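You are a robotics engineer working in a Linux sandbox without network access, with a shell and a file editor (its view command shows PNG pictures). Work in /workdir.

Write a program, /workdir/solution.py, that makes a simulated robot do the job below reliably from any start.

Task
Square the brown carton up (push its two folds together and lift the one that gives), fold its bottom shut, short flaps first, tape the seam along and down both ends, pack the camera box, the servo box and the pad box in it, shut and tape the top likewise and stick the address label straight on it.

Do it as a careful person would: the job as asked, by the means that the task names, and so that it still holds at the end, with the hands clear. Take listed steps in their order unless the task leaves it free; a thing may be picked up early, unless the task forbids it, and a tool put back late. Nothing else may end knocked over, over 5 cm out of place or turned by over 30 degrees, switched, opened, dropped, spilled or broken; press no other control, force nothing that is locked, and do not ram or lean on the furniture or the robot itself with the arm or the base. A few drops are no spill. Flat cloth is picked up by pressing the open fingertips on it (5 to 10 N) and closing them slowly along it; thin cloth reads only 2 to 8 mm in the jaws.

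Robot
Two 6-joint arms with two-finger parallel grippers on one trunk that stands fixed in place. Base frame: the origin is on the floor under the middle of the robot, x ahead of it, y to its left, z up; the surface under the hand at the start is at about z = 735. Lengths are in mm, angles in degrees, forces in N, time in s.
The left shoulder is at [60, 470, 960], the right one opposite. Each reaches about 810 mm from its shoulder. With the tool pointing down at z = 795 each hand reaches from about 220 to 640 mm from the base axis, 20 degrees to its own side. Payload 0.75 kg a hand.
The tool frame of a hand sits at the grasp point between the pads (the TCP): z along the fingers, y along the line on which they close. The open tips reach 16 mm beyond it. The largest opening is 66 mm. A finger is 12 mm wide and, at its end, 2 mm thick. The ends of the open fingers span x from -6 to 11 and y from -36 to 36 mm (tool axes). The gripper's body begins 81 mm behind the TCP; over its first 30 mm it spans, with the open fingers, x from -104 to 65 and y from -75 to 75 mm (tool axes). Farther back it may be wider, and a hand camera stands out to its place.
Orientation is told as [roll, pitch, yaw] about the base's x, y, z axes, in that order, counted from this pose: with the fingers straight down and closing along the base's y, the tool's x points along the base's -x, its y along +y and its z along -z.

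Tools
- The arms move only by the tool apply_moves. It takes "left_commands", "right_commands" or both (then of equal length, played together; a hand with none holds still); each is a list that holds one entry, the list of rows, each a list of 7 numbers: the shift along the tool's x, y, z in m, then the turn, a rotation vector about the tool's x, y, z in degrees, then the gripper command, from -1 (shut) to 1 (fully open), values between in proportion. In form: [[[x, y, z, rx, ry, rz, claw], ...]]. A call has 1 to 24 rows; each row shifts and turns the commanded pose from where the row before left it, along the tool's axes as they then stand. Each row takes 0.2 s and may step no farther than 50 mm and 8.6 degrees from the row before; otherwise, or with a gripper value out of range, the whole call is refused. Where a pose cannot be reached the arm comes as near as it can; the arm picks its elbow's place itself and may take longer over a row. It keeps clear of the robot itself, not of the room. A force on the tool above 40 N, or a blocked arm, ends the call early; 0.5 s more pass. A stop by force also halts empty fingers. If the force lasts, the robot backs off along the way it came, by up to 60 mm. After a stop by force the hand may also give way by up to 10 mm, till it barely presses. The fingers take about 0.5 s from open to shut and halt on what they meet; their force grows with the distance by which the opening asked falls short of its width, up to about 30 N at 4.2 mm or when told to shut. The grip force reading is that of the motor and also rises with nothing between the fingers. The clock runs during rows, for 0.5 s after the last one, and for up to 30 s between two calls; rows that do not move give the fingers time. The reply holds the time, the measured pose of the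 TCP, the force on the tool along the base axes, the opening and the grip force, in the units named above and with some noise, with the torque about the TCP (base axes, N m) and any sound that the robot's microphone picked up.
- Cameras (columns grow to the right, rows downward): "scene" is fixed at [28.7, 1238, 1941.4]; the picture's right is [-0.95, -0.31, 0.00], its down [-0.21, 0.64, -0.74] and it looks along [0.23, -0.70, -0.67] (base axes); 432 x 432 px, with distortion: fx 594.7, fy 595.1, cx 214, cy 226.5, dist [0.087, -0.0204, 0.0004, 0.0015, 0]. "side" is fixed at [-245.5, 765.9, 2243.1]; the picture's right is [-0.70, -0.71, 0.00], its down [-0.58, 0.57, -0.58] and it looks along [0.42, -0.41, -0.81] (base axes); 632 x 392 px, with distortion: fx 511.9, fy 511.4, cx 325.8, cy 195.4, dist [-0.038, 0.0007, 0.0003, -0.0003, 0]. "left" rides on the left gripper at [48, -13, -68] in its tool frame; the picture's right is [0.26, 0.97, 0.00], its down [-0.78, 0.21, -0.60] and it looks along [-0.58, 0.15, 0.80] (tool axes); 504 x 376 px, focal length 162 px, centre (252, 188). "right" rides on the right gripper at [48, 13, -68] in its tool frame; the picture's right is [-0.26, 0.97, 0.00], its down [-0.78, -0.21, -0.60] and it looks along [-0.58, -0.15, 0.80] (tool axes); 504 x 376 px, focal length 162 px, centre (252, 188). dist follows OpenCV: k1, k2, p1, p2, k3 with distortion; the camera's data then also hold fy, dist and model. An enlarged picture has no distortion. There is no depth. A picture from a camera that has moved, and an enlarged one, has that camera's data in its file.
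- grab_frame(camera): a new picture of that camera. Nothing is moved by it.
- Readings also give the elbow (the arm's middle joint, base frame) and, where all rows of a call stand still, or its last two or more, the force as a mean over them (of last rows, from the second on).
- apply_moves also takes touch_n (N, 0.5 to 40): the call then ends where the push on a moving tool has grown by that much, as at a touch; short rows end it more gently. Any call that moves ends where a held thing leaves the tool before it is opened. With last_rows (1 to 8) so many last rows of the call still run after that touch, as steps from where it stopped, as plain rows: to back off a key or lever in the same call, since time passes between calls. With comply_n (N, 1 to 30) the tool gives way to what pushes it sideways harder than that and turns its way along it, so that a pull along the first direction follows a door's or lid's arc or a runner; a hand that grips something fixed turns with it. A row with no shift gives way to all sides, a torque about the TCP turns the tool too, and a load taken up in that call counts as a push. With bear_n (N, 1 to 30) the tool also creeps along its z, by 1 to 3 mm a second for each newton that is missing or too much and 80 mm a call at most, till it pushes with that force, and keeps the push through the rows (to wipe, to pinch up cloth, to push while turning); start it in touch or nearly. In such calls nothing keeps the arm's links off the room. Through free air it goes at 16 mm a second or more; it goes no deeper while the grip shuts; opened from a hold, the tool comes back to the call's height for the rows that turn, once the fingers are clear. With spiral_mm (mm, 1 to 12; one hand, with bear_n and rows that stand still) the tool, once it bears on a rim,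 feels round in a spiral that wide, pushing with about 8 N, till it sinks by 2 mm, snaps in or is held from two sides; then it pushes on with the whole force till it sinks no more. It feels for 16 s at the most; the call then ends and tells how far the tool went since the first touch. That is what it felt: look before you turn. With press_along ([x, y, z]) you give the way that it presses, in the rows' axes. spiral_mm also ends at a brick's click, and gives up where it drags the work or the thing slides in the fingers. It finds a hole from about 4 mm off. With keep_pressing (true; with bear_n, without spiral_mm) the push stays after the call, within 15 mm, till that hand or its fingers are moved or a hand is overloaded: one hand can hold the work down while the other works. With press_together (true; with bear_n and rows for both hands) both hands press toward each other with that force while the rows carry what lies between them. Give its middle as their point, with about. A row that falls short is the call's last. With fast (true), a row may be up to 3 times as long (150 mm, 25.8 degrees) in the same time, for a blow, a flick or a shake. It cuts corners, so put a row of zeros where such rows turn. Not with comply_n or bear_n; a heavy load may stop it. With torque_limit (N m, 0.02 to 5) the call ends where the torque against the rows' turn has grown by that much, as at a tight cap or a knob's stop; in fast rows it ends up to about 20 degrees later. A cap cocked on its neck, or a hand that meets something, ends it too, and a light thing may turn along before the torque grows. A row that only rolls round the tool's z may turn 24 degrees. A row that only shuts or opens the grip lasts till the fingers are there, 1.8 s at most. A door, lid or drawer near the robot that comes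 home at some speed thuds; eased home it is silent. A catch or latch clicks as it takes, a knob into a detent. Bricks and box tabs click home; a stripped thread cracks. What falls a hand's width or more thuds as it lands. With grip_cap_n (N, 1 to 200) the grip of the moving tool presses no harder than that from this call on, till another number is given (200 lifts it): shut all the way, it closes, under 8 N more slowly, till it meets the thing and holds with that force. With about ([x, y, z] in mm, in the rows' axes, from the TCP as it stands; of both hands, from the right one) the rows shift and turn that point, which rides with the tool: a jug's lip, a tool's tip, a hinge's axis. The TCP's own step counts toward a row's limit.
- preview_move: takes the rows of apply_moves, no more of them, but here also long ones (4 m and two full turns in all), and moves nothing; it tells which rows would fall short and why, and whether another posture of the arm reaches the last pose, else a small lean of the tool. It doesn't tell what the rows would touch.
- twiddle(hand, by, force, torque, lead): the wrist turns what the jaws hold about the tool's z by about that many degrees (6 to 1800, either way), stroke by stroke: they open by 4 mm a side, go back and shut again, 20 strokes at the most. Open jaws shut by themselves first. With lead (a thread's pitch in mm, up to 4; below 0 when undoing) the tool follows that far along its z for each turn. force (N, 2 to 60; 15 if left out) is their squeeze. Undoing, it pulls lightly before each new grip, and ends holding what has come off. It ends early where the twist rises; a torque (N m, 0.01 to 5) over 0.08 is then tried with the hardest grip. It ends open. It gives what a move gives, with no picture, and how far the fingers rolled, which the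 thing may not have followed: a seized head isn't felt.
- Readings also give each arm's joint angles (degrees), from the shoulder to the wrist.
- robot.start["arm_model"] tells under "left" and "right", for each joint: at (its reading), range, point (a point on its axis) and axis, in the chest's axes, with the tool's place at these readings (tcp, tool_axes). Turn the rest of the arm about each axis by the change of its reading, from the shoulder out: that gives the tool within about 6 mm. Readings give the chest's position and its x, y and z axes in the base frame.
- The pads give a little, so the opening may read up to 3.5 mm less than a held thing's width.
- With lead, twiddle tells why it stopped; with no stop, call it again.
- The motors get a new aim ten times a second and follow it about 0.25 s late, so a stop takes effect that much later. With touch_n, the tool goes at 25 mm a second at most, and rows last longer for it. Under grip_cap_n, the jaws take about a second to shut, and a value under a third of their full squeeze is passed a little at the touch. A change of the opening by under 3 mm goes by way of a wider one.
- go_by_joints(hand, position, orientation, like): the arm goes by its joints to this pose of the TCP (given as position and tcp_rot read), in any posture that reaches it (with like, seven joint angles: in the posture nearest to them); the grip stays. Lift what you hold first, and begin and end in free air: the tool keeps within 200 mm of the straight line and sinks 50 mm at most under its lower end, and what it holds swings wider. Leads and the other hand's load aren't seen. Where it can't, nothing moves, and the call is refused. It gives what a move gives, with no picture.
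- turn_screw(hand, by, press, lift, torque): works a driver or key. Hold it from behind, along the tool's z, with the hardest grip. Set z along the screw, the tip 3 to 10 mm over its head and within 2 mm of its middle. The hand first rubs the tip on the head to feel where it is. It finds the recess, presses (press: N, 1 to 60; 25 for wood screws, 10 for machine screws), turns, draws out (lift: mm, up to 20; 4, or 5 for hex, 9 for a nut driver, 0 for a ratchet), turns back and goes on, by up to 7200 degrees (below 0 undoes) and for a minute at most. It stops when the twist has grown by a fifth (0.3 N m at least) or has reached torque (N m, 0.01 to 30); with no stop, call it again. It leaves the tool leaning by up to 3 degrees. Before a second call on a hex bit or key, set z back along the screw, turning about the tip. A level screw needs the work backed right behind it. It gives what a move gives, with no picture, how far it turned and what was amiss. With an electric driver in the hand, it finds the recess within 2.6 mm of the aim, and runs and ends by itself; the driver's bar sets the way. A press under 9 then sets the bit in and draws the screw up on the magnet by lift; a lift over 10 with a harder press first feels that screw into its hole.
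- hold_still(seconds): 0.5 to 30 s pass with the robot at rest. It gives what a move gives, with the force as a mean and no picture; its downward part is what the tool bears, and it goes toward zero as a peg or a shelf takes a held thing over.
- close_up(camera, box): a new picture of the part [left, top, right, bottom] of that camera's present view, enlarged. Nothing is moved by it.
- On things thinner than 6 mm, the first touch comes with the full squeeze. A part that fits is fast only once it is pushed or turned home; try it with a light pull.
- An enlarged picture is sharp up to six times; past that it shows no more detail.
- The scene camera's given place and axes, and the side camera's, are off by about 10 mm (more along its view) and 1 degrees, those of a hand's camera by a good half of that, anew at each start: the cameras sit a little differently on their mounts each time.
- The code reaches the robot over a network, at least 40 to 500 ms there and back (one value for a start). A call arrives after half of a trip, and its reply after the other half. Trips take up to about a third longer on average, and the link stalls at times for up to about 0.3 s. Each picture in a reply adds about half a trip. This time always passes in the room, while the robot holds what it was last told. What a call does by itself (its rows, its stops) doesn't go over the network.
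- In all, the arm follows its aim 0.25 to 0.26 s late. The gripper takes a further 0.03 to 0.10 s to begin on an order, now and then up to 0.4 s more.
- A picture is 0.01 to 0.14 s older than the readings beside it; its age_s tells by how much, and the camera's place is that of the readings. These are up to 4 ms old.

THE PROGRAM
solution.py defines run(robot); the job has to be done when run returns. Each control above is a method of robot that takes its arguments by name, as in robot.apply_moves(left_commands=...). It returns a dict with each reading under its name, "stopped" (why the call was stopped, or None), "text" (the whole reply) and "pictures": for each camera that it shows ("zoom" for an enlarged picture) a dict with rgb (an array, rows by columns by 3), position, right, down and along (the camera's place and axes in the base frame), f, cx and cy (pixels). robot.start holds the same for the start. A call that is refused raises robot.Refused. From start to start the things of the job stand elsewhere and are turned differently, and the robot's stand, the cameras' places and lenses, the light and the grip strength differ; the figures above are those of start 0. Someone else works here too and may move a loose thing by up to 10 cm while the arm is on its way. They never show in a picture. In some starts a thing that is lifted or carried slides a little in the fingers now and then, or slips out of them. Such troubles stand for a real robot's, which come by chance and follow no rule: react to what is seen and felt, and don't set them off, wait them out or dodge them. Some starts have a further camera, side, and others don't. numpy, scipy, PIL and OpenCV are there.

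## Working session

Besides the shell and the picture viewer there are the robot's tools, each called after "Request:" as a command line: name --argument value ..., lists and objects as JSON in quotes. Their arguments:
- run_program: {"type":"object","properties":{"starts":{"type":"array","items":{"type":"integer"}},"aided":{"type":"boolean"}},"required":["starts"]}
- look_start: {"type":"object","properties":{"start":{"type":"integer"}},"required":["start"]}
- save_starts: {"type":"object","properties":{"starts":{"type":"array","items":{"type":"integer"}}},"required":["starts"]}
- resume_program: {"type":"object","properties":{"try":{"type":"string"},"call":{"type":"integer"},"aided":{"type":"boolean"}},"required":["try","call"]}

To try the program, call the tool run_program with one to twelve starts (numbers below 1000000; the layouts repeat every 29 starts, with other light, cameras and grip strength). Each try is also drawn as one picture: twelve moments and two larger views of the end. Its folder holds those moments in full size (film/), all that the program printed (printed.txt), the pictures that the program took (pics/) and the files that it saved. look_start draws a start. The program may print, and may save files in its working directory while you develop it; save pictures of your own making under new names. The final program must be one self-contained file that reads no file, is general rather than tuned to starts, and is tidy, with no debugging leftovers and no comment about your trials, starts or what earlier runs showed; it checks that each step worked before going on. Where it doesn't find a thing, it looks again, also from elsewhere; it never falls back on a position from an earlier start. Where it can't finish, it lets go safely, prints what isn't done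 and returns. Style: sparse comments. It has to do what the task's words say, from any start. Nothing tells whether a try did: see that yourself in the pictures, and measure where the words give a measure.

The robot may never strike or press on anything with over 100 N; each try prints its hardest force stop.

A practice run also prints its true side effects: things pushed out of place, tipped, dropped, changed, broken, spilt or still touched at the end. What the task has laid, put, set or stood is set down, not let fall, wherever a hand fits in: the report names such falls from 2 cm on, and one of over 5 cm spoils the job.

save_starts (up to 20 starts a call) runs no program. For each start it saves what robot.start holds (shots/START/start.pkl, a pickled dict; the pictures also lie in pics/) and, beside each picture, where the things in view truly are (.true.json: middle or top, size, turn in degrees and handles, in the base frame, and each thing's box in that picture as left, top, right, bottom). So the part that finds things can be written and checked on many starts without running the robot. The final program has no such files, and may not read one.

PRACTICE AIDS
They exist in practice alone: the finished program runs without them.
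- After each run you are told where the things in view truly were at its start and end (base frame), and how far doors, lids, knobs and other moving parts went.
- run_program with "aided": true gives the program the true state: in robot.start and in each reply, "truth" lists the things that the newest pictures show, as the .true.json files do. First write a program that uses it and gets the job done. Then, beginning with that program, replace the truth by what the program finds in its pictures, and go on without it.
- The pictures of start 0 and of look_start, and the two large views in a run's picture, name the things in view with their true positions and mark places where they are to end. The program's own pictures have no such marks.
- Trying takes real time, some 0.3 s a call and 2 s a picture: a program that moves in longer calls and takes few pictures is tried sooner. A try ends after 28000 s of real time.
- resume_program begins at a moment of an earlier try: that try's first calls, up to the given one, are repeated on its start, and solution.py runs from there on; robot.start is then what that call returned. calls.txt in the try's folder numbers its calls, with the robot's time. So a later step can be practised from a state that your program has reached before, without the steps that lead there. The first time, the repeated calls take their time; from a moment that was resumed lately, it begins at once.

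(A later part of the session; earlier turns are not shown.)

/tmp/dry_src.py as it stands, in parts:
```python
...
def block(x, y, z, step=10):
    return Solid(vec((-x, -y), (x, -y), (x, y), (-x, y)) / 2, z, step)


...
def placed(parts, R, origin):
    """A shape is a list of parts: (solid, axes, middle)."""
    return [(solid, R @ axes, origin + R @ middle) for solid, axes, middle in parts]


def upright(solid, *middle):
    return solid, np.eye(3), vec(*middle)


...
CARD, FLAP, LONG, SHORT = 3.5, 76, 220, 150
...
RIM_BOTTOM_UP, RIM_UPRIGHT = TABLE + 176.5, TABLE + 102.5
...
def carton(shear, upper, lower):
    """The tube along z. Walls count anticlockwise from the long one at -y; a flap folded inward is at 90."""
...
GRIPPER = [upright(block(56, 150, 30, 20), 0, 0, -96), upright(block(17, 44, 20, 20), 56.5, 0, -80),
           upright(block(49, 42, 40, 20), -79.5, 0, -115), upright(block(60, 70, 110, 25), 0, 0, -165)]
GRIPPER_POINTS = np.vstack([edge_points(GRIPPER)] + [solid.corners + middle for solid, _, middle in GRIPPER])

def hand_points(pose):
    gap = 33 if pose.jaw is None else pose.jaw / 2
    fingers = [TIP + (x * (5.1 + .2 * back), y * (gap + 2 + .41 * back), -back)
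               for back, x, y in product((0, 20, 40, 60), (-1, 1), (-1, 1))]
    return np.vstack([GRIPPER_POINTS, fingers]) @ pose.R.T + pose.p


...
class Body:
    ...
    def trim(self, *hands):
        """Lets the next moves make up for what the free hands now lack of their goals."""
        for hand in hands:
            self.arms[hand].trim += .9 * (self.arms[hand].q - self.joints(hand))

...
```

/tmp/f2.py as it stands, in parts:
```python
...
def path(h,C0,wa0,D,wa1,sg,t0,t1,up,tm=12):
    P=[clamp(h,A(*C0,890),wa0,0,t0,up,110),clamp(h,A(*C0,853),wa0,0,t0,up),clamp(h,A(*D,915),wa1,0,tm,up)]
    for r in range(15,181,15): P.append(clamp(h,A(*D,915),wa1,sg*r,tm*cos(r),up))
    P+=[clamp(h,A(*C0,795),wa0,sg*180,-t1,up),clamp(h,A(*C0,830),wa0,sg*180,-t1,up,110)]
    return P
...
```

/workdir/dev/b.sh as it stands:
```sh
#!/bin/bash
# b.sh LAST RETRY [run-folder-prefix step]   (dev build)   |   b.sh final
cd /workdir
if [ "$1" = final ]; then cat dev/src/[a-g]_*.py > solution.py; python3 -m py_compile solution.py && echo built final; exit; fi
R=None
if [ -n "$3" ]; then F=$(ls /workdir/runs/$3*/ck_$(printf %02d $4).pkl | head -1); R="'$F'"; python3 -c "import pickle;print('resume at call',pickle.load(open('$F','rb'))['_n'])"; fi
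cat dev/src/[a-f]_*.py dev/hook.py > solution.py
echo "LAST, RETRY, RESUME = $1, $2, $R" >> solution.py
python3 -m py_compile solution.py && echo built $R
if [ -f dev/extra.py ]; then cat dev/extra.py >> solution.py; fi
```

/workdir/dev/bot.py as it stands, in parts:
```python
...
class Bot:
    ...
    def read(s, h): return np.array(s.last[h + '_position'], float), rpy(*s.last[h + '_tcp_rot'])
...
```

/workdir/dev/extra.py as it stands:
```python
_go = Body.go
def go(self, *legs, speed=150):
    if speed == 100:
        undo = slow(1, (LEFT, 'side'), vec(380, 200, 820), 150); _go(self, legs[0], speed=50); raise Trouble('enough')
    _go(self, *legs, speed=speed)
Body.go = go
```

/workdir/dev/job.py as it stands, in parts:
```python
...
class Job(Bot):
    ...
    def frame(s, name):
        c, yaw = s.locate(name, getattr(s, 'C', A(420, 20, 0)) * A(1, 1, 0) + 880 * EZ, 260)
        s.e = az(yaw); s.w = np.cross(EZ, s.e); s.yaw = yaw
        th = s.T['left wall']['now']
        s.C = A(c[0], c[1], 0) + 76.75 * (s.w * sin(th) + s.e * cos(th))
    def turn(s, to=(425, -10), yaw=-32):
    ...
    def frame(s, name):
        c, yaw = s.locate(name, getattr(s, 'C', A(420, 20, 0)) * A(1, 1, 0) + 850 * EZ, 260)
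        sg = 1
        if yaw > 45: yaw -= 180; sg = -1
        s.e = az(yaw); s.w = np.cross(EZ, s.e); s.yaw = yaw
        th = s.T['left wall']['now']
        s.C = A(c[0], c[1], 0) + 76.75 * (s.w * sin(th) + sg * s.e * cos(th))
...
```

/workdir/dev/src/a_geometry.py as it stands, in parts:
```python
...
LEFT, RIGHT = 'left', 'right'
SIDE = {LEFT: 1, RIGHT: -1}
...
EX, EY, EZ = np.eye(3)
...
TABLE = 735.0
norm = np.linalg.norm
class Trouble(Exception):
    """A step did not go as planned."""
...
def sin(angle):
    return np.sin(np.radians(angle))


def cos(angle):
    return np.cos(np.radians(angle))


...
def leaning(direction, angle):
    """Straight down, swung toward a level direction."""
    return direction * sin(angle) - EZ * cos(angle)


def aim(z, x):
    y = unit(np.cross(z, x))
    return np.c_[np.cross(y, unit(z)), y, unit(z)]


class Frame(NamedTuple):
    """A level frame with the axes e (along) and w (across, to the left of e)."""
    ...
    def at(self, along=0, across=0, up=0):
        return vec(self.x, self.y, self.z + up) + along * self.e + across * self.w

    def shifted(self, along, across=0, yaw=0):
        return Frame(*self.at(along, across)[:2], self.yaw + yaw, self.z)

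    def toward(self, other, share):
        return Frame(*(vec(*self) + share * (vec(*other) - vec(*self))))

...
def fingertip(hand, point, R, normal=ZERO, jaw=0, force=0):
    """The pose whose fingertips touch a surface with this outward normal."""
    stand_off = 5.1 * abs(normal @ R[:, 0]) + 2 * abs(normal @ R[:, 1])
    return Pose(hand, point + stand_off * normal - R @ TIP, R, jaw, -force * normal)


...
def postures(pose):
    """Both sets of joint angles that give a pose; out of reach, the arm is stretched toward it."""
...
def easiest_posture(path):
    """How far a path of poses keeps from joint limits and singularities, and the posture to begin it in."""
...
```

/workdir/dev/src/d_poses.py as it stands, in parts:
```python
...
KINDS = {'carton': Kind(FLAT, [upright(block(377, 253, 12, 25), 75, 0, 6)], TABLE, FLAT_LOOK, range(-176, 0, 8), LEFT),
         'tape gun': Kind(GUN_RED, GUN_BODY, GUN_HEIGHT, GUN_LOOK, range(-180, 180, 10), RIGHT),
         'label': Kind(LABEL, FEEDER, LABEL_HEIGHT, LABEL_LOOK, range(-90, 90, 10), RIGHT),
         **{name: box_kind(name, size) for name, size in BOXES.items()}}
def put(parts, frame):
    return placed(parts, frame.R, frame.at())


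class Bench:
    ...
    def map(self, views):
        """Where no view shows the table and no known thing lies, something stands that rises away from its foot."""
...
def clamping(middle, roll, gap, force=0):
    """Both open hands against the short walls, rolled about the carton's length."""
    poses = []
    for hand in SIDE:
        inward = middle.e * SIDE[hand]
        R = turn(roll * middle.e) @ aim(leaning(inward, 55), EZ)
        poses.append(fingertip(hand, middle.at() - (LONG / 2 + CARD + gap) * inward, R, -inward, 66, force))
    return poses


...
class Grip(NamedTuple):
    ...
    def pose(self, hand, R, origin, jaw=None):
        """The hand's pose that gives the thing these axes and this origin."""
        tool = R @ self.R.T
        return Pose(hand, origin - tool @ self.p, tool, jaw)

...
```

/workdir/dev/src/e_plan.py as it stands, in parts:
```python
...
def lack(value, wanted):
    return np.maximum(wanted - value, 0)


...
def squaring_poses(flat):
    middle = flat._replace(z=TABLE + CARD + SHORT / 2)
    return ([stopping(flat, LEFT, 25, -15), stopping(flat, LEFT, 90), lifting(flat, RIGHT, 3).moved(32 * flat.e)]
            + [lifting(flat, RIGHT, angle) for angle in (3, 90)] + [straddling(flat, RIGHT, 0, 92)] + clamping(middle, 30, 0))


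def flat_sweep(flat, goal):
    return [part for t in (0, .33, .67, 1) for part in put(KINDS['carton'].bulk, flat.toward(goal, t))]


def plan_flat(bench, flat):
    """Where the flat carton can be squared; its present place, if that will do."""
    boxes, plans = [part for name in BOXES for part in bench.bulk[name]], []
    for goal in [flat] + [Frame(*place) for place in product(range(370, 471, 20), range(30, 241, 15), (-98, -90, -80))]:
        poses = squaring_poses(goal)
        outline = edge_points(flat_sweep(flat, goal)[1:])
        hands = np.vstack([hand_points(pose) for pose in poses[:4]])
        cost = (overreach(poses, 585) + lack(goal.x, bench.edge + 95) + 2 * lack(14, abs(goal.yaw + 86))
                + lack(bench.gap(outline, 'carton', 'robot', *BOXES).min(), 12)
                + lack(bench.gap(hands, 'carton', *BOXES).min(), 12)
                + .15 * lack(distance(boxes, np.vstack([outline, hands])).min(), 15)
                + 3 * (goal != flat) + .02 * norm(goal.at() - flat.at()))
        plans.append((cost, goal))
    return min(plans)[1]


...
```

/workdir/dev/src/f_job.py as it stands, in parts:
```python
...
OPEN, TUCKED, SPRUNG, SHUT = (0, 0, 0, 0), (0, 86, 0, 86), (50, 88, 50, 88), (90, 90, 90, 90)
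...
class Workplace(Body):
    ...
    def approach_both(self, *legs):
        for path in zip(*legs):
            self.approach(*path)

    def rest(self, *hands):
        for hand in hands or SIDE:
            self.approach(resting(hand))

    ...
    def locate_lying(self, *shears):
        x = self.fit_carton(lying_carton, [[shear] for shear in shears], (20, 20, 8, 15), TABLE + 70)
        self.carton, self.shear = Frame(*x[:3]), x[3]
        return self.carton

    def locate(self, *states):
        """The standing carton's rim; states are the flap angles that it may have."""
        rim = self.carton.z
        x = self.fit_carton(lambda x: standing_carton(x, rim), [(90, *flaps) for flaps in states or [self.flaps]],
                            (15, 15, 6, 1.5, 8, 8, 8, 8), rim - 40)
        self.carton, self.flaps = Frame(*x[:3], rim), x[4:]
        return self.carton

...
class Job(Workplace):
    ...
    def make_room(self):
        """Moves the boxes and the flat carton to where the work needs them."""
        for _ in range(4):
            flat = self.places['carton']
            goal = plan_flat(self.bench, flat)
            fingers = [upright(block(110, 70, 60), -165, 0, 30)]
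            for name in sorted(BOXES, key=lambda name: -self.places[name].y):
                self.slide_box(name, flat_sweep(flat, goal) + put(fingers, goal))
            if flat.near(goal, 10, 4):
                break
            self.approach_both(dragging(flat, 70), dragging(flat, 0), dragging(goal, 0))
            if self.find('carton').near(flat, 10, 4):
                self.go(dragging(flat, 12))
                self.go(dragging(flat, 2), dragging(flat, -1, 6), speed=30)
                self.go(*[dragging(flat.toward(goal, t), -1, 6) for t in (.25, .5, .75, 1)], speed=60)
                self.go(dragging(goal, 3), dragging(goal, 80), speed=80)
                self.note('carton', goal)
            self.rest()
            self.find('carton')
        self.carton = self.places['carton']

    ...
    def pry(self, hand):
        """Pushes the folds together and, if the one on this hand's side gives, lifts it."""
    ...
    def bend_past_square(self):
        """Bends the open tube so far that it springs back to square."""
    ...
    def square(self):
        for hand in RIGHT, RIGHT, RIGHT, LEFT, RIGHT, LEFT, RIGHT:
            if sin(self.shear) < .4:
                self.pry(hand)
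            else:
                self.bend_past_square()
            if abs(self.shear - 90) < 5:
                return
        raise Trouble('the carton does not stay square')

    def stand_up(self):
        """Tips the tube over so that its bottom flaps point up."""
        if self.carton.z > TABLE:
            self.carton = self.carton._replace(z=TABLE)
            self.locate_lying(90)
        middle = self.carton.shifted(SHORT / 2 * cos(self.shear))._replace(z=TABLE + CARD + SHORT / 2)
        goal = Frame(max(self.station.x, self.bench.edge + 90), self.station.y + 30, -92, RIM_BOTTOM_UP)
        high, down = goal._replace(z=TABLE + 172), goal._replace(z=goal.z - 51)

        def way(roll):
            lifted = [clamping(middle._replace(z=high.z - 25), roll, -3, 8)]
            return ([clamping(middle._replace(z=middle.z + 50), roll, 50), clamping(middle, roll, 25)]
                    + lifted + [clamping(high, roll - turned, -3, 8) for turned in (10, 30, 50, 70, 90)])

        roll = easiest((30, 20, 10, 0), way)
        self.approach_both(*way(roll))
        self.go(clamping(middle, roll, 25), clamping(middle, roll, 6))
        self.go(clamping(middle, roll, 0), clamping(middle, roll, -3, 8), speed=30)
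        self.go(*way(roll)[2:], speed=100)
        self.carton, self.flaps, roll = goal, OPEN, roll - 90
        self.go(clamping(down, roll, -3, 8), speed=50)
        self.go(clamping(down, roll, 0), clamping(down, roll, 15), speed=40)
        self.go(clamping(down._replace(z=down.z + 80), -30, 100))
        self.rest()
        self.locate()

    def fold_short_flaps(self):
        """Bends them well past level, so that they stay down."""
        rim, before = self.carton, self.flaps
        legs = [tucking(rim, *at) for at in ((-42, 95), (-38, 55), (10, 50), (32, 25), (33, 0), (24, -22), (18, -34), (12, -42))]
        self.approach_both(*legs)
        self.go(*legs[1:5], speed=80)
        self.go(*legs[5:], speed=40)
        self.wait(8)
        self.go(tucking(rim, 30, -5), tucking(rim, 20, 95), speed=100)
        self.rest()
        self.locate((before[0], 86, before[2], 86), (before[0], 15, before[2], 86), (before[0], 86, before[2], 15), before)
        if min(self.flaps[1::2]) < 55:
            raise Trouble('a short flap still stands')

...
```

```bash
cd /workdir; rm dev/extra.py; grep -n "def " dev/job.py | head -60; grep -n "def stand" -A45 dev/job.py | head -90
```

```text
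4:def az(a): return A(cos(a), sin(a), 0)
6:    def __init__(s, robot):
11:    def locate(s, name, P, half=300):
15:    def square(s):
33:    def clamp(s, C, e, half, roll, tilt, gap):
40:    def tumble(s):
56:    def flaptest(s):
58:        def tip(h, th, r):
72:    def frame(s, name):
77:    def turn(s, to=(425, -10), yaw=-32):
79:        def pinch(C, a, up=0, g=40):
89:    def longs(s, top=911.5):
92:        def tip(h, th, r=55):
106:    def shorts(s, top=908):
109:        def tip(h, a, z):
121:    def take_gun(s, top=913.3):
135:    def gun(s, a, z, lean, side=0):
139:    def inhand(s, name):
143:    def holder(s, a, z, g=66):
146:    def hold(s):
152:    def tape(s):
161:    def tape2(s):
174:    def G(s, a, z, l, fe=0, fz=0, twist=0):
177:    def tape5(s):
190:    def side(s, up, f=0):
193:    def tape6(s):
200:    def tape6b(s):
214:    def put_gun(s):
227:    def flip(s, D=(410, 10)):
230:        def both(P, roll, tilt, gap, f=0):
247:    def frame(s, name):
254:    def spread(s, angles=(100, 70), top=836.5):
256:        def tip(h, th, r=52):
272:    def within(s, h, p, R, far=592):
278:    def pack(s, name, a, wv, lean):
303:    def packs(s):
306:    def shorts2(s, top=834, deep=-42):
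309:        def tip(h, a, z, f=0):
329:    def longs2(s, top=837.5):
332:        def tip(h, th, r=55):
347:    def lab0(s):
356:    def lab0(s):
365:    def lsnap(s, name, P):
367:    def lab1(s, pitch=25):
380:    def lab1(s, pitch=30):
393:    def lay(s, a, z, g=None, pitch=35):
396:    def rub(s, a, z, f=0, wv=-32):
399:    def lab2(s):
401:        def see(n):
413:    def pinch(s, E, d, a, z, g=None, pitch=32, skew=40):
417:    def lay(s, a, z, g=None): return s.pinch(s.C + 50 * s.e - 32 * s.w + s.top * EZ, s.e, a, z, g)
418:    def lab1(s):
431:    def rub(s, a, z, f=0, wv=-32):
434:    def lab2(s):
436:        def see(n):
```

```bash
cd /workdir; dev/L 074 0 999 a | tail -40; cat dev/dry2.py
```

```text
## 074_start0/log.txt
===== 4 stand it bottom up, call 166, 232s, cpu 1
  . 167 234s g  l [399 322 871] e[1.4 0.3 1.4] r0.4 F[-3  0  1] o65.9   
  . 168 236s g  r [332 -34 871] e[-0.  -0.4  0.3] r0.2 F[-2 -4  1] o65.7   
  . 169 237s a  l [391 279 821] e[ 1.2 -0.2  4.3] r0.7 F[ 2  1 -1] o65.9 r [340   9 821] e[-1.7 -1.4  1.5] r0.2 F[-2 -5  2] o65.7   
  . 170 239s a  l [389 270 821] e[1.6 4.8 4.1] r0.9 F[ 3 23  7] o65.9 r [342  18 821] e[ 0.7 -3.4  0.6] r0.4 F[ -9 -26  10] o65.7   
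  . 171 240s a  l [389 270 830] e[-0.5  1.9  0.3] r0.5 F[ 6 10 -3] o65.9 r [342  18 830] e[ 0.1 -3.6 -8.9] r1.0 F[ -2 -12  -2] o65.4   
       TRUE [365.0, 162.0, 762.0] -103.0 tilt 10 lW=61
  . 175 242s a  l [389 270 840] e[-4.1 -6.1  0.6] r0.7 F[ 5  1 -4] o65.9 r [342  18 840] e[-0.8  4.4  3.4] r0.9 F[ 2  2 -4] o65.4   
       TRUE [367.0, 159.0, 774.0] -104.0 tilt 14 lW=60
  . 179 244s a  l [389 270 850] e[-4.7 -6.1 -0.1] r0.7 F[ 4  1 -3] o65.9 r [342  18 850] e[-2.5  4.1  2.7] r0.9 F[ 2  1 -3] o65.4   
       TRUE [369.0, 159.0, 780.0] -106.0 tilt 16 lW=60
  . 183 246s a  l [389 270 860] e[-6.4 -6.4 -1.2] r1.2 F[ 0  1 -3] o65.9 r [342  18 860] e[-2.7  4.   3.2] r0.6 F[ 2  0 -4] o65.4   
       TRUE [369.0, 158.0, 788.0] -108.0 tilt 18 lW=60
  . 187 247s a  l [389 270 870] e[-4.3 -6.2  0.2] r1.0 F[ 0  2 -3] o65.9 r [342  18 870] e[-3.5  3.8  2.2] r0.6 F[ 0 -3 -4] o65.4   
       TRUE [375.0, 159.0, 794.0] -110.0 tilt 20 lW=60
  . 191 249s a  l [389 270 879] e[-2.5 -6.1  1.4] r0.9 F[ 0  1 -2] o65.9 r [342  18 879] e[-3.8  4.2  1.2] r0.6 F[ 0 -1 -3] o65.4   
       TRUE [381.0, 160.0, 800.0] -112.0 tilt 23 lW=60
  . 195 251s a  l [389 270 889] e[-2.4 -6.1  0.9] r0.8 F[ 0  0 -3] o65.9 r [342  18 889] e[-4.2  4.3  1.1] r0.8 F[ 0 -2 -3] o65.4   
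       TRUE [385.0, 160.0, 807.0] -114.0 tilt 27 lW=61
   TROUBLE enough ['stand_up:1445', 'go:1867']
===== FAILED stand it bottom up
import sys, json, glob, traceback
src = ''.join(open(f).read() for f in sorted(glob.glob('/workdir/dev/src/[a-f]_*.py')))
open('/tmp/dry_src.py','w').write(src); exec(compile(src, '/tmp/dry_src.py', 'exec'))
np.set_printoptions(precision=0, suppress=True)
def layout(n):
    T = {}
    for f in glob.glob(f'/workdir/shots/{n}/pics/*.true.json'):
        for t in json.load(open(f))['things']: T[t['name']] = t
    g = lambda k, d: (*T[k]['centre'][:2], T[k]['yaw']) if k in T else d
    P = {'carton': g('brown carton', (435, 105, -90)), 'tape gun': g('red tape gun', (450, -270, 2)), 'label': g('address label', None), **{b: g(b, None) for b in BOXES}}
    P['label'] = (*P['label'][:2], P['label'][2] + 90)
    tw = g('ball of twine', None)
    return {k: Frame(*v, KINDS[k].z) for k, v in P.items()}, tw, (tw[0] - 200 if tw else np.clip(P['carton'][0] - 200, 185, 335))
fit = lambda views, shape, look, guess, *a, **k: (vec(*guess), vec(.9, .9))
class Dry(Job):
    def __init__(s, n):
        s.true, s.tw, s.edge = layout(n); s.rig = Rig(SIDE); s.arms = {h: Arm(h, s.rig) for h in SIDE}; s.t = 0
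        Body.__init__ = lambda *a: None; Job.__init__(s, None); s.heard = type('H', (list,), dict(clear=lambda s: None))(['rip', 'snap']); s.worst = {}
        for h in SIDE: s.arms[h].restart(postures(lookout(h))[0], lookout(h))
    def joints(s, h): return s.arms[h].q
    def opening(s, h):
        f = sys._getframe(2).f_locals
        return s.arms[h].jaw or (f['width'] - 1.5 if 'width' in f else 21)
    def watch(s, h, q, kind):
        a = s.arms[h]; p = forward(h, q).opened(a.jaw); pts = hand_points(p); ign = ['carton'] if kind == 'go' else []
        if h in s.held: name, grip = s.held[h]; pts = np.vstack([pts, carried_points(p, grip, KINDS[name].bulk)[::3]]); ign.append(name)
        o = s.arms[OTHER[h]].goal
        G = {k: distance(v, pts).min() for k, v in s.bench.bulk.items() if k not in ign and k != 'robot'}; G['other'] = distance(placed(GRIPPER, o.R, o.p), pts).min()
        G['reach'] = 606 - norm(wrist_reach(p)); G['limit'] = headroom(q) + 3
        for k, v in G.items():
            if v < 4:
                fr = [f.name for f in traceback.extract_stack() if f.filename == '/tmp/dry_src.py' and f.name not in ('go', 'travel', 'approach', 'swing', '<genexpr>', 'approach_both', 'roll', 'jaws')]
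                key = (fr[-1] if fr else '', h[0], kind, k); s.worst[key] = min(s.worst.get(key, 9), v)
    def send(s, tracks):
        for i in range(len(next(iter(tracks.values())))):
            for h, t in tracks.items(): s.arms[h].row(*t[i])
            for h in tracks:
                if i % 2 == 0: s.watch(h, s.arms[h].q, 'go')
            s.t += .2
    def jump(s, h, q):
        for k in between(s.arms[h].q, q, 5): s.watch(h, k, 'jump')
        s.arms[h].restart(q, forward(h, q)); s.t += 2; return True
    def call(s, *a, **k): pass
    def look(s, *a): return []
    def view(s, *a): return None
    def calibrate(s): s.note('carton', s.true['carton']); return []
    def find(s, name, views=None): return s.note(name, s.places.get(name) or s.true[name])
    def fit_carton(s, shape, guesses, *a): x = vec(*s.carton[:3], *guesses[0]); s.bench.bulk['carton'] = shape(x); return x
    def in_hand(s, *a): return ZERO
def fake_map(b, views):
    del b.bulk['unknown']; b.edge = job.edge
    b.bulk['sheet'] = [upright(block(100, 380, 250, 100), max(job.edge + 500, 780), 0, 860)]
    if job.tw: b.bulk['twine'] = [upright(disc(40, 70), *job.tw[:2], 770)]
Bench.map = fake_map
EXPECT = {('grip_gun', 'tape gun'), ('lower_gun', 'tape gun'), ('slide_box', 'box'), ('pack', 'box'), ('stick_label', 'label')}
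for n in map(int, sys.argv[1:]):
    job = Dry(n); out = []
    for i, (name, step, *args) in enumerate(job.steps()):
        before = dict(job.places); job.worst = {}
        try: step(*args)
        except Trouble as e: out.append(f'{i} TROUBLE {e} {[f"{f.name}:{f.lineno}" for f in traceback.extract_tb(e.__traceback__)][1:3]}'); break
        moved = [f'{k.split()[0]}->({v.x:.0f},{v.y:.0f})' for k, v in job.places.items() if k in before and not v.near(before[k], 3, 2)]
        w = [f'{"/".join(k)}={v:.0f}' for k, v in job.worst.items() if not (k[2] == 'go' and any(k[0] == a and b in k[3] for a, b in EXPECT))]
        if moved or w: out.append(f'{i} ' + ' '.join(moved + w))
    print(f'## {n} edge {job.edge:.0f} station {job.station[:3]} {job.t:.0f}s | ' + ' | '.join(out), flush=True)
```

```bash
cd /workdir; sed -n 33,56p dev/job.py; cat > /tmp/e.py <<'E'
import glob
exec(''.join(open(f).read() for f in sorted(glob.glob('/workdir/dev/src/[a-e]_*.py'))))
np.set_printoptions(precision=0, suppress=True, linewidth=200)
def clamp(middle, roll, gap, lean):
    poses = []
    for hand in SIDE:
        inward = middle.e * SIDE[hand]
        R = turn(roll * middle.e) @ aim(leaning(inward, lean), EZ)
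        poses.append(fingertip(hand, middle.at() - (LONG / 2 + CARD + gap) * inward, R, -inward, 66))
    return poses
for fl in [(365,144,-101),(380,105,-90),(430,105,-80),(430,105,-98),(470,60,-90),(370,200,-80),(430,200,-90)]:
  middle=Frame(*fl,TABLE+78.5); 
  for gx in (380,425):
    high=Frame(gx,30,-92,TABLE+172)
    print(fl,gx)
    for lean in (45,55,65):
      out=[]
      for roll in (25,30,35,40,45,55):
        legs=[clamp(middle._replace(z=middle.z+50),roll,50,lean),clamp(middle,roll,25,lean),clamp(middle._replace(z=high.z-25),roll,0,lean)]+[clamp(high,roll-t,0,lean) for t in (10,30,50,70,90)]
        out.append('%3.0f/%3.0f'%tuple(easiest_posture(p)[0] for p in zip(*legs)))
      print('   ',lean,*out)
E
python3 /tmp/e.py
```

```text
    def clamp(s, C, e, half, roll, tilt, gap):
        out = {}
        for h in SIDE:
            i = e * SIDE[h]
            R = rv(e * roll) @ aim(i * cos(tilt) - EZ * sin(tilt), x=EZ)
            out[h] = (C - i * (half + gap) - R @ A(6, 0, 16), R, 66)
        return out
    def tumble(s):
        c, yaw = s.locate('t0', A(400, 50, 800))
        e = az(yaw); C = A(c[0], c[1], TABLE + 75) + 3 * e
        k = lambda P, roll, gap, e=e: s.clamp(P, e, 110, roll, 35, gap)
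        for h in SIDE: s.jump(h, *k(C + 50 * EZ, 30, 50)[h][:2])
        s.go(k(C, 30, 25), k(C, 30, 8))
        s.go(k(C, 30, -7), speed=30)
        s.locate('t1', C)
        D = A(410, 30, TABLE + 170)
        s.go(k(C + 60 * EZ, 30, -7), *[k(D, r, -7) for r in (20, 0, -20, -40, -60)], speed=100)
        s.locate('t2', D)
        D[2] = TABLE + 126
        s.go(k(D, -60, -7), speed=50)
        s.locate('t3', D)
        s.go(k(D, -60, 15), speed=40); s.go(k(D + 80 * EZ, -30, 100))
        s.locate('t4', D)
    def flaptest(s):
(365, 144, -101) 380
    45  27/ -0  26/-127  23/-125  20/-122  19/-119  19/-114
    55  30/  3  32/ -8  34/-113  34/-113  34/-110  34/-103
    65  33/ 13  35/  8  35/  4  34/ -0  33/ -4  31/-91
(365, 144, -101) 425
    45  19/ -0  21/ -3  24/  1  23/-127  21/-124  21/-117
    55  24/  3  26/ -8  27/-117  29/-117  31/-115  35/-107
    65  27/ 13  29/  8  30/  4  31/ -0  33/ -4  31/-96
(380, 105, -90) 380
    45  27/  8  26/  6  23/  6  20/  6  19/ -5  19/-114
    55  30/ 21  32/ 20  34/ 21  34/ 23  32/ 17  30/  8
    65  33/ 32  35/ 32  36/ 32  37/ 31  36/ 30  33/ 24
(380, 105, -90) 425
    45  19/  8  21/  6  24/  6  23/  6  21/ -5  21/-117
    55  24/ 21  26/ 20  27/ 21  29/ 23  31/ 17  30/  8
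    65  27/ 28  29/ 29  30/ 30  31/ 31  33/ 30  33/ 24
(430, 105, -80) 380
    45  21/ 20  20/ 16  19/ 12  19/  9  19/  9   9/  5
    55  30/ 28  32/ 26  34/ 25  33/ 24  31/ 24  28/ 25
    65  33/ 23  35/ 23  36/ 23  36/ 23  35/ 23  33/ 22
(430, 105, -80) 425
    45  19/ 19  20/ 20  21/ 16  20/ 12  20/ 10   9/ 10
    55  24/ 24  26/ 26  27/ 27  29/ 26  31/ 25  28/ 25
    65  27/ 23  29/ 23  30/ 23  31/ 23  33/ 23  33/ 22
(430, 105, -98) 380
    45  27/  2  26/ -1  23/ -5  20/-122  19/-119  19/-114
    55  30/ 15  32/ 15  34/ 16  34/ 11  34/  5  34/ -5
    65  31/ 30  31/ 30  31/ 28  31/ 24  30/ 20  29/ 14
(430, 105, -98) 425
    45  19/  2  21/ -1  24/ -5  23/-127  21/-124  21/-117
    55  24/ 15  26/ 15  27/ 16  29/ 11  31/  5  34/ -5
    65  27/ 28  29/ 29  30/ 28  31/ 24  30/ 20  29/ 14
(470, 60, -90) 380
    45  27/ 19  26/ 15  23/ 12  20/  9  19/  9  19/  5
    55  30/ 28  32/ 26  34/ 25  34/ 24  34/ 24  34/ 25
    65  31/ 27  31/ 27  31/ 27  31/ 27  30/ 27  29/ 26
(470, 60, -90) 425
    45  19/ 19  21/ 15  24/ 13  23/ 12  21/ 10  21/ 10
    55  24/ 24  26/ 26  27/ 26  29/ 26  31/ 25  34/ 25
    65  27/ 27  29/ 27  30/ 27  31/ 27  30/ 27  29/ 26
(370, 200, -80) 380
    45  25/ 15  22/ 11  20/  8  18/  5  16/  5  13/  0
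    55  27/ 23  25/ 21  23/ 19  22/ 18  20/ 19  18/ 23
    65  30/ 21  28/ 22  27/ 22  26/ 22  25/ 21  23/ 20
(370, 200, -80) 425
    45  19/ 15  21/ 11  20/  8  18/  5  16/  5  13/  2
    55  24/ 23  25/ 21  23/ 19  22/ 18  20/ 19  18/ 23
    65  27/ 21  28/ 22  27/ 22  26/ 22  25/ 21  23/ 20
(430, 200, -90) 380
    45  27/  8  26/  4  23/  0  20/ -4  19/-23  19/-114
    55  30/ 15  32/ 13  34/ 11  34/ 11  34/ 12  34/  8
    65  33/ 21  35/ 21  34/ 21  34/ 21  33/ 21  31/ 20
(430, 200, -90) 425
    45  19/  8  21/  4  24/  0  23/ -4  21/-23  21/-117
    55  24/ 15  26/ 13  27/ 11  29/ 11  31/ 12  35/  8
    65  27/ 21  29/ 21  30/ 21  31/ 21  33/ 21  31/ 20
```

```bash
cd /workdir; cat > /tmp/p.py <<'E'
import sys; sys.path.insert(0,'dev'); from sub import sub
sub('d', "aim(leaning(inward, 55), EZ)", "aim(leaning(inward, 63), EZ)")
sub('e', "+ clamping(middle, 30, 0))", "+ clamping(middle, 36, 0))")
sub('e', "range(30, 241, 15), (-98, -90, -80))", "range(30, 241, 15), (-90, -80))")
sub('e', "2 * lack(14, abs(goal.yaw + 86))", "2 * lack(10, abs(goal.yaw + 84))")
sub('e', '''def flat_sweep(flat, goal):
    return [part for t in (0, .33, .67, 1) for part in put(KINDS['carton'].bulk, flat.toward(goal, t))]
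''', '''def flat_sweep(flat, goal):
    """The room for sliding the flat carton to a goal and for the wall that leans out as it is squared."""
    leaning_wall = put([upright(block(50, 253, 20, 25), -135, 0, 40)], goal)
    return [part for t in (0, .33, .67, 1) for part in put(KINDS['carton'].bulk, flat.toward(goal, t))] + leaning_wall
''')
sub('e', "hands = np.vstack([hand_points(pose) for pose in poses[:4]])", "hands = np.vstack([hand_points(pose) for pose in poses])")
sub('f', '''            fingers = [upright(block(110, 70, 60), -165, 0, 30)]
''', '''            hands = [part for pose in squaring_poses(goal) for part in placed(GRIPPER + FINGERS, pose.R, pose.p)]
''')
sub('f', "flat_sweep(flat, goal) + put(fingers, goal))", "flat_sweep(flat, goal) + hands)")
sub('b', "GRIPPER_POINTS =", "FINGERS = [upright(block(24, 50, 97, 25), 2.5, 0, -32.5)]\nGRIPPER_POINTS =")
sub('f', '''        for hand in RIGHT, RIGHT, RIGHT, LEFT, RIGHT, LEFT, RIGHT:
            if sin(self.shear) < .4:
                self.pry(hand)
            else:
                self.bend_past_square()
            if abs(self.shear - 90) < 5:
                return
        raise Trouble('the carton does not stay square')
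''', '''        for hand in RIGHT, RIGHT, RIGHT, LEFT, RIGHT, LEFT, RIGHT, LEFT:
            if abs(self.shear - 90) < 5:
                return
            if sin(self.shear) < .4:
                self.pry(hand)
            else:
                self.bend_past_square()
        raise Trouble('the carton does not stay square')
''')
s=open('dev/src/f_job.py').read()
a=s.index("    def stand_up(self):"); b=s.index("    def fold_short_flaps")
s=s[:a]+'''    def check_squeeze(self):
        """Hands that have lost the carton between them come closer than they are meant to."""
        spans = [norm(left.p - right.p) for left, right in (map(self.pose, SIDE), (arm.goal for arm in self.arms.values()))]
        if spans[0] < spans[1] - 5:
            raise Trouble('the carton is not firm between the hands')

    def tip_over(self):
        middle = self.carton.shifted(SHORT / 2 * cos(self.shear))._replace(z=TABLE + CARD + SHORT / 2)
        goal = Frame(max(self.station.x, self.bench.edge + 90), self.station.y + 30, -90, RIM_BOTTOM_UP)
        high, down = goal._replace(z=TABLE + 172), goal._replace(z=goal.z - 51)

        def clamp(frame, roll, up=0):
            return clamping(frame._replace(z=frame.z + up), roll, -3, 10)

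        carry = [clamp(middle, 36, 65)] + [clamp(high, roll) for roll in (26, 6, -14, -34, -54)]
        self.approach_both(clamping(middle._replace(z=middle.z + 50), 36, 50), clamping(middle, 36, 25), *carry)
        self.go(clamping(middle, 36, 25), clamping(middle, 36, 8))
        self.trim(*SIDE)
        self.go(clamping(middle, 36, 0), clamp(middle, 36), clamp(middle, 36, 15), speed=30)
        self.check_squeeze()
        self.go(*carry, speed=100)
        self.carton, self.flaps = goal, OPEN
        self.go(clamp(down, -54), speed=50)
        self.go(clamping(down, -54, 0), clamping(down, -54, 15), speed=40)
        self.go(clamping(down._replace(z=down.z + 80), -30, 100))
        self.rest()

    def stand_up(self):
        """Tips the tube over so that its bottom flaps point up."""
        if self.carton.z == TABLE:
            self.locate_lying(90, 65, 115)
            self.square()
            self.tip_over()
        self.locate()

'''+s[b:]
open('dev/src/f_job.py','w').write(s)
E
python3 /tmp/p.py; python3 dev/dry2.py 0 1 4; dev/b.sh 20 0 072 4
```

```text
## 0 edge 235 station (380, 0, -34) 555s | 2 carton->(370,180) camera->(595,410) servo->(536,304)
## 1 edge 212 station (380, 0, -34) 573s | 1 tape->(542,-149) | 2 carton->(410,240) servo->(497,481) pad->(589,375)
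## 4 edge 335 station (420, -30, -40) 579s | 1 tape->(556,-208) | 2 carton->(430,225) camera->(609,468) servo->(393,465) pad->(595,378)
resume at call 166
built '/workdir/runs/072_start0/ck_04.pkl'
```

Request:
resume_program --try "072_start0" --call 166 --aided true

```text
start 0: the program ran to its end; ended at 240 s after 7 calls; force stops 0; side effects: none; picture: runs/075_start0/film.png
truly, at the start (base frame, mm): brown carton middle [361.0, 96.0, 737.0], turned -94.0 degrees; camera box middle [613.0, 236.0, 752.0], turned 89.0 degrees; brown carton inside top [317.0, 99.0, 813.0], turned -94.0 degrees; servo box middle [523.0, 282.0, 755.0], turned -104.0 degrees; pad box middle [439.0, 391.0, 751.0], turned 6.0 degrees; address label middle [498.0, -450.0, 810.0], turned -100.0 degrees; ball of twine middle [435.0, 520.0, 770.0], turned -90.0 degrees; brown carton back bottom flap middle [261.0, -47.0, 746.0], turned to 0.0 degrees (shut 90.0, open 0.0); brown carton back wall middle [350.0, -54.0, 746.0], turned to 178.0 degrees (shut 90.0, open 0.0); brown carton left wall middle [364.0, 131.0, 743.0], turned to 2.0 degrees (shut 90.0, open 0.0); brown carton left top flap middle [449.0, 124.0, 743.0], turned to 0.0 degrees (shut 90.0, open 0.0); brown carton back top flap middle [438.0, -61.0, 746.0], turned to 0.0 degrees (shut 90.0, open 0.0); brown carton front bottom flap middle [273.0, 103.0, 737.0], turned to 0.0 degrees (shut 90.0, open 0.0); brown carton left bottom flap middle [279.0, 137.0, 743.0], turned to 0.0 degrees (shut 90.0, open 0.0); brown carton front top flap middle [450.0, 89.0, 737.0], turned to 0.0 degrees (shut 90.0, open 0.0); red tape gun middle [433.0, -275.0, 764.0], turned -5.0 degrees
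truly, at the end (base frame, mm): brown carton middle [361.0, 137.0, 737.0], turned -101.0 degrees; camera box middle [603.0, 317.0, 752.0], turned 96.0 degrees; servo box middle [527.0, 290.0, 755.0], turned -105.0 degrees; pad box middle [439.0, 391.0, 751.0], turned 6.0 degrees; address label middle [498.0, -450.0, 810.0], turned -100.0 degrees; brown carton right wall middle [339.0, 30.0, 814.0], turned to 91.9 degrees (shut 90.0, open 0.0); brown carton left wall middle [384.0, 249.0, 814.0], turned to 91.9 degrees (shut 90.0, open 0.0); brown carton right bottom flap middle [256.0, 47.0, 814.0], turned to 0.0 degrees (shut 90.0, open 0.0); brown carton left bottom flap middle [300.0, 266.0, 814.0], turned to -0.0 degrees (shut 90.0, open 0.0); brown carton right top flap middle [422.0, 13.0, 814.0], turned to 0.0 degrees (shut 90.0, open 0.0); brown carton left top flap middle [467.0, 231.0, 814.0], turned to 1.3 degrees (shut 90.0, open 0.0); brown carton back wall middle [362.0, 142.0, 890.0], turned to 88.1 degrees (shut 90.0, open 0.0); brown carton back bottom flap middle [275.0, 159.0, 890.0], turned to 0.1 degrees (shut 90.0, open 0.0); brown carton back top flap middle [449.0, 124.0, 891.0], turned to -0.3 degrees (shut 90.0, open 0.0); ball of twine middle [435.0, 520.0, 770.0], turned -90.0 degrees; brown carton front bottom flap middle [274.0, 154.0, 737.0], turned to 0.1 degrees (shut 90.0, open 0.0)
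truly, parts that move: brown carton back bottom flap turns from 90 (shut) to 0 (open) degrees: 0 at the start, 0 to 0.1 on the way, 0.1 at the end; brown carton back wall turns from 90 (shut) to 0 (open) degrees: 178 at the start, 88.1 to 178 on the way, 88.1 at the end; brown carton left wall turns from 90 (shut) to 0 (open) degrees: 2 at the start, 2 to 91.9 on the way, 91.9 at the end; brown carton left top flap turns from 90 (shut) to 0 (open) degrees: 0 at the start, 0 to 1.3 on the way, 1.3 at the end; brown carton back top flap turns from 90 (shut) to 0 (open) degrees: 0 at the start, -0.3 to 0 on the way, -0.3 at the end; brown carton front bottom flap turns from 90 (shut) to 0 (open) degrees: 0 at the start, 0 to 0.1 on the way, 0.1 at the end; brown carton left bottom flap turns from 90 (shut) to 0 (open) degrees: 0 at the start, 0 to 0 on the way, -0 at the end; brown carton front top flap turns from 90 (shut) to 0 (open) degrees: 0 at the start, 0 to 0 on the way, 0 at the end
```

```bash
cd /workdir; dev/L 075 0 999 a | tail -30
```

```text
## 075_start0/log.txt
===== 4 stand it bottom up, call 166, 232s, cpu 1
     fit [ 362.5  141.7 -101.3   91.4] [83 59 50 49]
     fit [ 362.5  141.7 -101.3   91.4] [83 59 50 49]
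     fit [ 362.5  141.7 -101.3   91.4] [83 59 51 50]
   lying (362 142 -101.3) 91.4 TRUE [361.0, 137.0, 737.0] -101.0 tilt 0 lW=92
  . 171 236s g  l [396 322 868] e[-0.   0.7  0.8] r0.2 F[1 0 1] o65.9   
  . 172 238s g  r [ 370 -125 1041] e[-0.2  0.   0.6] r0.1 F[1 0 2] o65.7   
  . 173 240s g  r [324 -34 868] e[-0.1 -0.4 -0.2] r0.4 F[0 0 1] o65.7   
   TROUBLE the right hand cannot reach [329.  -9. 818.] ['stand_up:1462', 'tip_over:1446', 'go:695']
===== FAILED stand it bottom up
```

```bash
cd /workdir; cat >> /tmp/e.py <<'E'
print()
for fl in [(362,142,-101),(370,180,-97),(370,180,-90),(370,100,-97),(370,240,-97),(370,240,-76),(470,240,-97),(470,30,-76)]:
  middle=Frame(*fl,TABLE+78.5); 
  for lean in (63,70):
    print(fl,lean,[postures(p)[0] for p in clamp(middle,36,25,lean)], postures(clamp(middle,36,0,lean)[1])[0])
E
python3 /tmp/e.py | tail -16
```

```text
(362, 142, -101) 63 [array([ -2.,  34., 128.,  86.,  68., -20.]), array([ 58.,  36., 120., 174.,  45., -37.])] [ 60.  38. 114. 176.  41. -37.]
(362, 142, -101) 70 [array([ -3.,  39., 123.,  83.,  75., -19.]), array([ 55.,  40., 120., 166.,  54., -33.])] [ 57.  42. 114. 167.  50. -32.]
(370, 180, -97) 63 [array([ -9.,  33., 130.,  84.,  69., -22.]), array([ 57.,  40., 110., 166.,  39., -32.])] [ 58.  42. 104. 167.  36. -32.]
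(370, 180, -97) 70 [array([-10.,  38., 126.,  80.,  76., -21.]), array([ 54.,  43., 109., 158.,  48., -27.])] [ 56.  45. 104. 159.  44. -27.]
(370, 180, -90) 63 [array([-10.,  31., 139.,  93.,  68., -28.]), array([ 51.,  42., 106., 147.,  39., -21.])] [ 53.  44. 101. 147.  36. -20.]
(370, 180, -90) 70 [array([-11.,  36., 135.,  88.,  74., -28.]), array([ 49.,  45., 104., 141.,  48., -18.])] [ 51.  47.  99. 142.  45. -17.]
(370, 100, -97) 63 [array([  6.,  33., 131.,  99.,  65., -22.]), array([ 49.,  35., 125., 158.,  49., -31.])] [ 51.  36. 120. 160.  46. -31.]
(370, 100, -97) 70 [array([  4.,  38., 127.,  95.,  72., -22.]), array([ 46.,  39., 124., 151.,  58., -29.])] [ 48.  40. 119. 153.  55. -28.]
(370, 240, -97) 63 [array([-20.,  34., 127.,  73.,  73., -20.]), array([ 61.,  46.,  97., 170.,  31., -33.])] [ 62.  48.  90. 171.  27. -33.]
(370, 240, -97) 70 [array([-21.,  39., 122.,  70.,  80., -19.]), array([ 59.,  48.,  96., 162.,  40., -27.])] [ 60.  51.  90. 162.  36. -26.]
(370, 240, -76) 63 [array([-25.,  30., 152.,  96.,  69., -41.]), array([ 48.,  54.,  78., 109.,  39.,  10.])] [ 50.  56.  73. 108.  36.  14.]
(370, 240, -76) 70 [array([-27.,  35., 147.,  90.,  74., -40.]), array([ 46.,  57.,  75., 109.,  47.,   9.])] [ 48.  60.  69. 109.  44.  12.]
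(470, 240, -97) 63 [array([-15.,  42., 105.,  73.,  75.,  -5.]), array([ 51.,  53.,  80., 143.,  25., -11.])] [ 52.  56.  72. 140.  21.  -7.]
(470, 240, -97) 70 [array([-16.,  47.,  99.,  72.,  83.,  -4.]), array([ 49.,  56.,  79., 140.,  34.,  -9.])] [ 50.  59.  71. 138.  30.  -5.]
(470, 30, -76) 63 [array([ 25.,  33., 129., 140.,  55., -27.]), array([20., 49., 89., 92., 59.,  7.])] [23. 49. 88. 94. 57.  7.]
(470, 30, -76) 70 [array([ 22.,  38., 127., 134.,  63., -26.]), array([19., 53., 84., 91., 67.,  7.])] [22. 54. 83. 93. 65.  7.]
```

```bash
cd /workdir; cat > /tmp/e.py <<'E'
import glob
exec(''.join(open(f).read() for f in sorted(glob.glob('/workdir/dev/src/[a-e]_*.py'))))
np.set_printoptions(precision=0, suppress=True, linewidth=200)
def clamp(middle, roll, gap, lean, s):
    poses = []
    for hand in SIDE:
        inward = middle.e * SIDE[hand]
        R = turn(roll * middle.e) @ aim(leaning(inward, lean), s*EZ)
        poses.append(fingertip(hand, middle.at() - (LONG / 2 + CARD + gap) * inward, R, -inward, 66))
    return poses
for fl in [(362,142,-101),(370,180,-97),(370,180,-90),(370,100,-97),(370,240,-97),(370,240,-76),(470,240,-97),(470,30,-76),(430,100,-85)]:
  middle=Frame(*fl,TABLE+78.5); out=[]
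  for gx,gy in ((380,30),(425,0)):
    high=Frame(gx,gy,-90,TABLE+172); lean=63; roll=36
    for s in (1,-1):
        legs=[clamp(middle._replace(z=middle.z+50),roll,50,lean,s),clamp(middle,roll,25,lean,s),clamp(middle._replace(z=high.z-25),roll,0,lean,s)]+[clamp(high,roll-t,0,lean,s) for t in (10,30,50,70,90)]+[clamp(high._replace(z=TABLE+125),roll-90,15,lean,s),clamp(high._replace(z=TABLE+205),-30,100,lean,s)]
        out.append('%3.0f/%3.0f'%tuple(easiest_posture(p)[0] for p in zip(*legs)))
  print(fl,*out)
E
python3 /tmp/e.py
```

```text
(362, 142, -101)  31/ -0  23/ 26  25/ -0  23/ 23
(370, 180, -97)  31/  9  23/ 21  25/  9  23/ 21
(370, 180, -90)  31/ 24  23/ 24  25/ 24  23/ 23
(370, 100, -97)  31/ 17  23/ 28  25/ 17  23/ 23
(370, 240, -97)  31/  5  23/ 14  25/  5  23/ 14
(370, 240, -76)  23/ 16  23/ 17  23/ 16  23/ 17
(470, 240, -97)  28/ 11  23/ 11  25/ 11  23/ 11
(470, 30, -76)  31/ 21  23/ 22  25/ 21  23/ 22
(430, 100, -85)  31/ 27  23/ 28  25/ 25  23/ 23
```

```bash
cd /workdir; python3 - <<'E'
import sys; sys.path.insert(0,'dev'); from sub import sub
sub('d', "aim(leaning(inward, 63), EZ)", "aim(leaning(inward, 63), EZ * SIDE[hand])")
E
python3 dev/dry2.py 0; dev/b.sh 20 0 072 4
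```

```text
## 0 edge 235 station (380, 0, -34) 559s | 2 carton->(370,180) camera->(595,410) servo->(536,304)
resume at call 166
built '/workdir/runs/072_start0/ck_04.pkl'
```

Request:
resume_program --try "072_start0" --call 166 --aided true

```text
start 0: the program ran to its end; ended at 689 s after 279 calls; force stops 0; side effects: none; picture: runs/076_start0/film.png
truly, at the start (base frame, mm): brown carton middle [361.0, 96.0, 737.0], turned -94.0 degrees; camera box middle [613.0, 236.0, 752.0], turned 89.0 degrees; brown carton inside top [317.0, 99.0, 813.0], turned -94.0 degrees; servo box middle [523.0, 282.0, 755.0], turned -104.0 degrees; pad box middle [439.0, 391.0, 751.0], turned 6.0 degrees; address label middle [498.0, -450.0, 810.0], turned -100.0 degrees; ball of twine middle [435.0, 520.0, 770.0], turned -90.0 degrees; brown carton back bottom flap middle [261.0, -47.0, 746.0], turned to 0.0 degrees (shut 90.0, open 0.0); brown carton back wall middle [350.0, -54.0, 746.0], turned to 178.0 degrees (shut 90.0, open 0.0); brown carton left wall middle [364.0, 131.0, 743.0], turned to 2.0 degrees (shut 90.0, open 0.0); brown carton left top flap middle [449.0, 124.0, 743.0], turned to 0.0 degrees (shut 90.0, open 0.0); brown carton back top flap middle [438.0, -61.0, 746.0], turned to 0.0 degrees (shut 90.0, open 0.0); brown carton front bottom flap middle [273.0, 103.0, 737.0], turned to 0.0 degrees (shut 90.0, open 0.0); brown carton left bottom flap middle [279.0, 137.0, 743.0], turned to 0.0 degrees (shut 90.0, open 0.0); brown carton front top flap middle [450.0, 89.0, 737.0], turned to 0.0 degrees (shut 90.0, open 0.0); red tape gun middle [433.0, -275.0, 764.0], turned -5.0 degrees
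truly, at the end (base frame, mm): brown carton middle [303.0, -46.0, 787.0], turned 144.0 degrees; camera box middle [379.0, 7.0, 759.0], turned 54.0 degrees; servo box middle [304.0, 2.0, 761.0], turned -126.0 degrees; pad box middle [349.0, 68.0, 757.0], turned 55.0 degrees; address label middle [498.0, -450.0, 810.0], turned -100.0 degrees; brown carton back top flap middle [407.0, 103.0, 864.0], turned to -47.9 degrees (shut 90.0, open 0.0); red tape gun middle [431.0, -275.0, 764.0], turned -5.0 degrees; brown carton front top flap middle [287.0, -69.0, 864.0], turned to -48.0 degrees (shut 90.0, open 0.0); brown carton right top flap middle [288.0, 61.0, 837.0], turned to 85.7 degrees (shut 90.0, open 0.0); brown carton left top flap middle [430.0, -44.0, 871.0], turned to 13.2 degrees (shut 90.0, open 0.0); brown carton right wall middle [256.0, 83.0, 787.0], turned to 88.4 degrees (shut 90.0, open 0.0); brown carton back wall middle [390.0, 80.0, 787.0], turned to 91.6 degrees (shut 90.0, open 0.0); ball of twine middle [435.0, 520.0, 770.0], turned -90.0 degrees; label feeder middle [531.0, -456.0, 772.0], turned -100.0 degrees; brown carton left wall middle [437.0, -49.0, 787.0], turned to 88.4 degrees (shut 90.0, open 0.0); brown carton right bottom flap middle [288.0, 61.0, 740.0], turned to 89.7 degrees (shut 90.0, open 0.0)
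truly, parts that move: brown carton back bottom flap turns from 90 (shut) to 0 (open) degrees: 0 at the start, -0.9 to 90.4 on the way, 90 at the end; brown carton back wall turns from 90 (shut) to 0 (open) degrees: 178 at the start, 88.1 to 178 on the way, 91.6 at the end; brown carton left wall turns from 90 (shut) to 0 (open) degrees: 2 at the start, 2 to 91.9 on the way, 88.4 at the end; brown carton left top flap turns from 90 (shut) to 0 (open) degrees: 0 at the start, -0.5 to 19.8 on the way, 13.2 at the end; brown carton back top flap turns from 90 (shut) to 0 (open) degrees: 0 at the start, -84.9 to 1.9 on the way, -47.9 at the end; brown carton front bottom flap turns from 90 (shut) to 0 (open) degrees: 0 at the start, -1.1 to 90.3 on the way, 90 at the end; brown carton left bottom flap turns from 90 (shut) to 0 (open) degrees: 0 at the start, 0 to 143.2 on the way, 89.7 at the end; brown carton front top flap turns from 90 (shut) to 0 (open) degrees: 0 at the start, -84.8 to 1.9 on the way, -48 at the end
```

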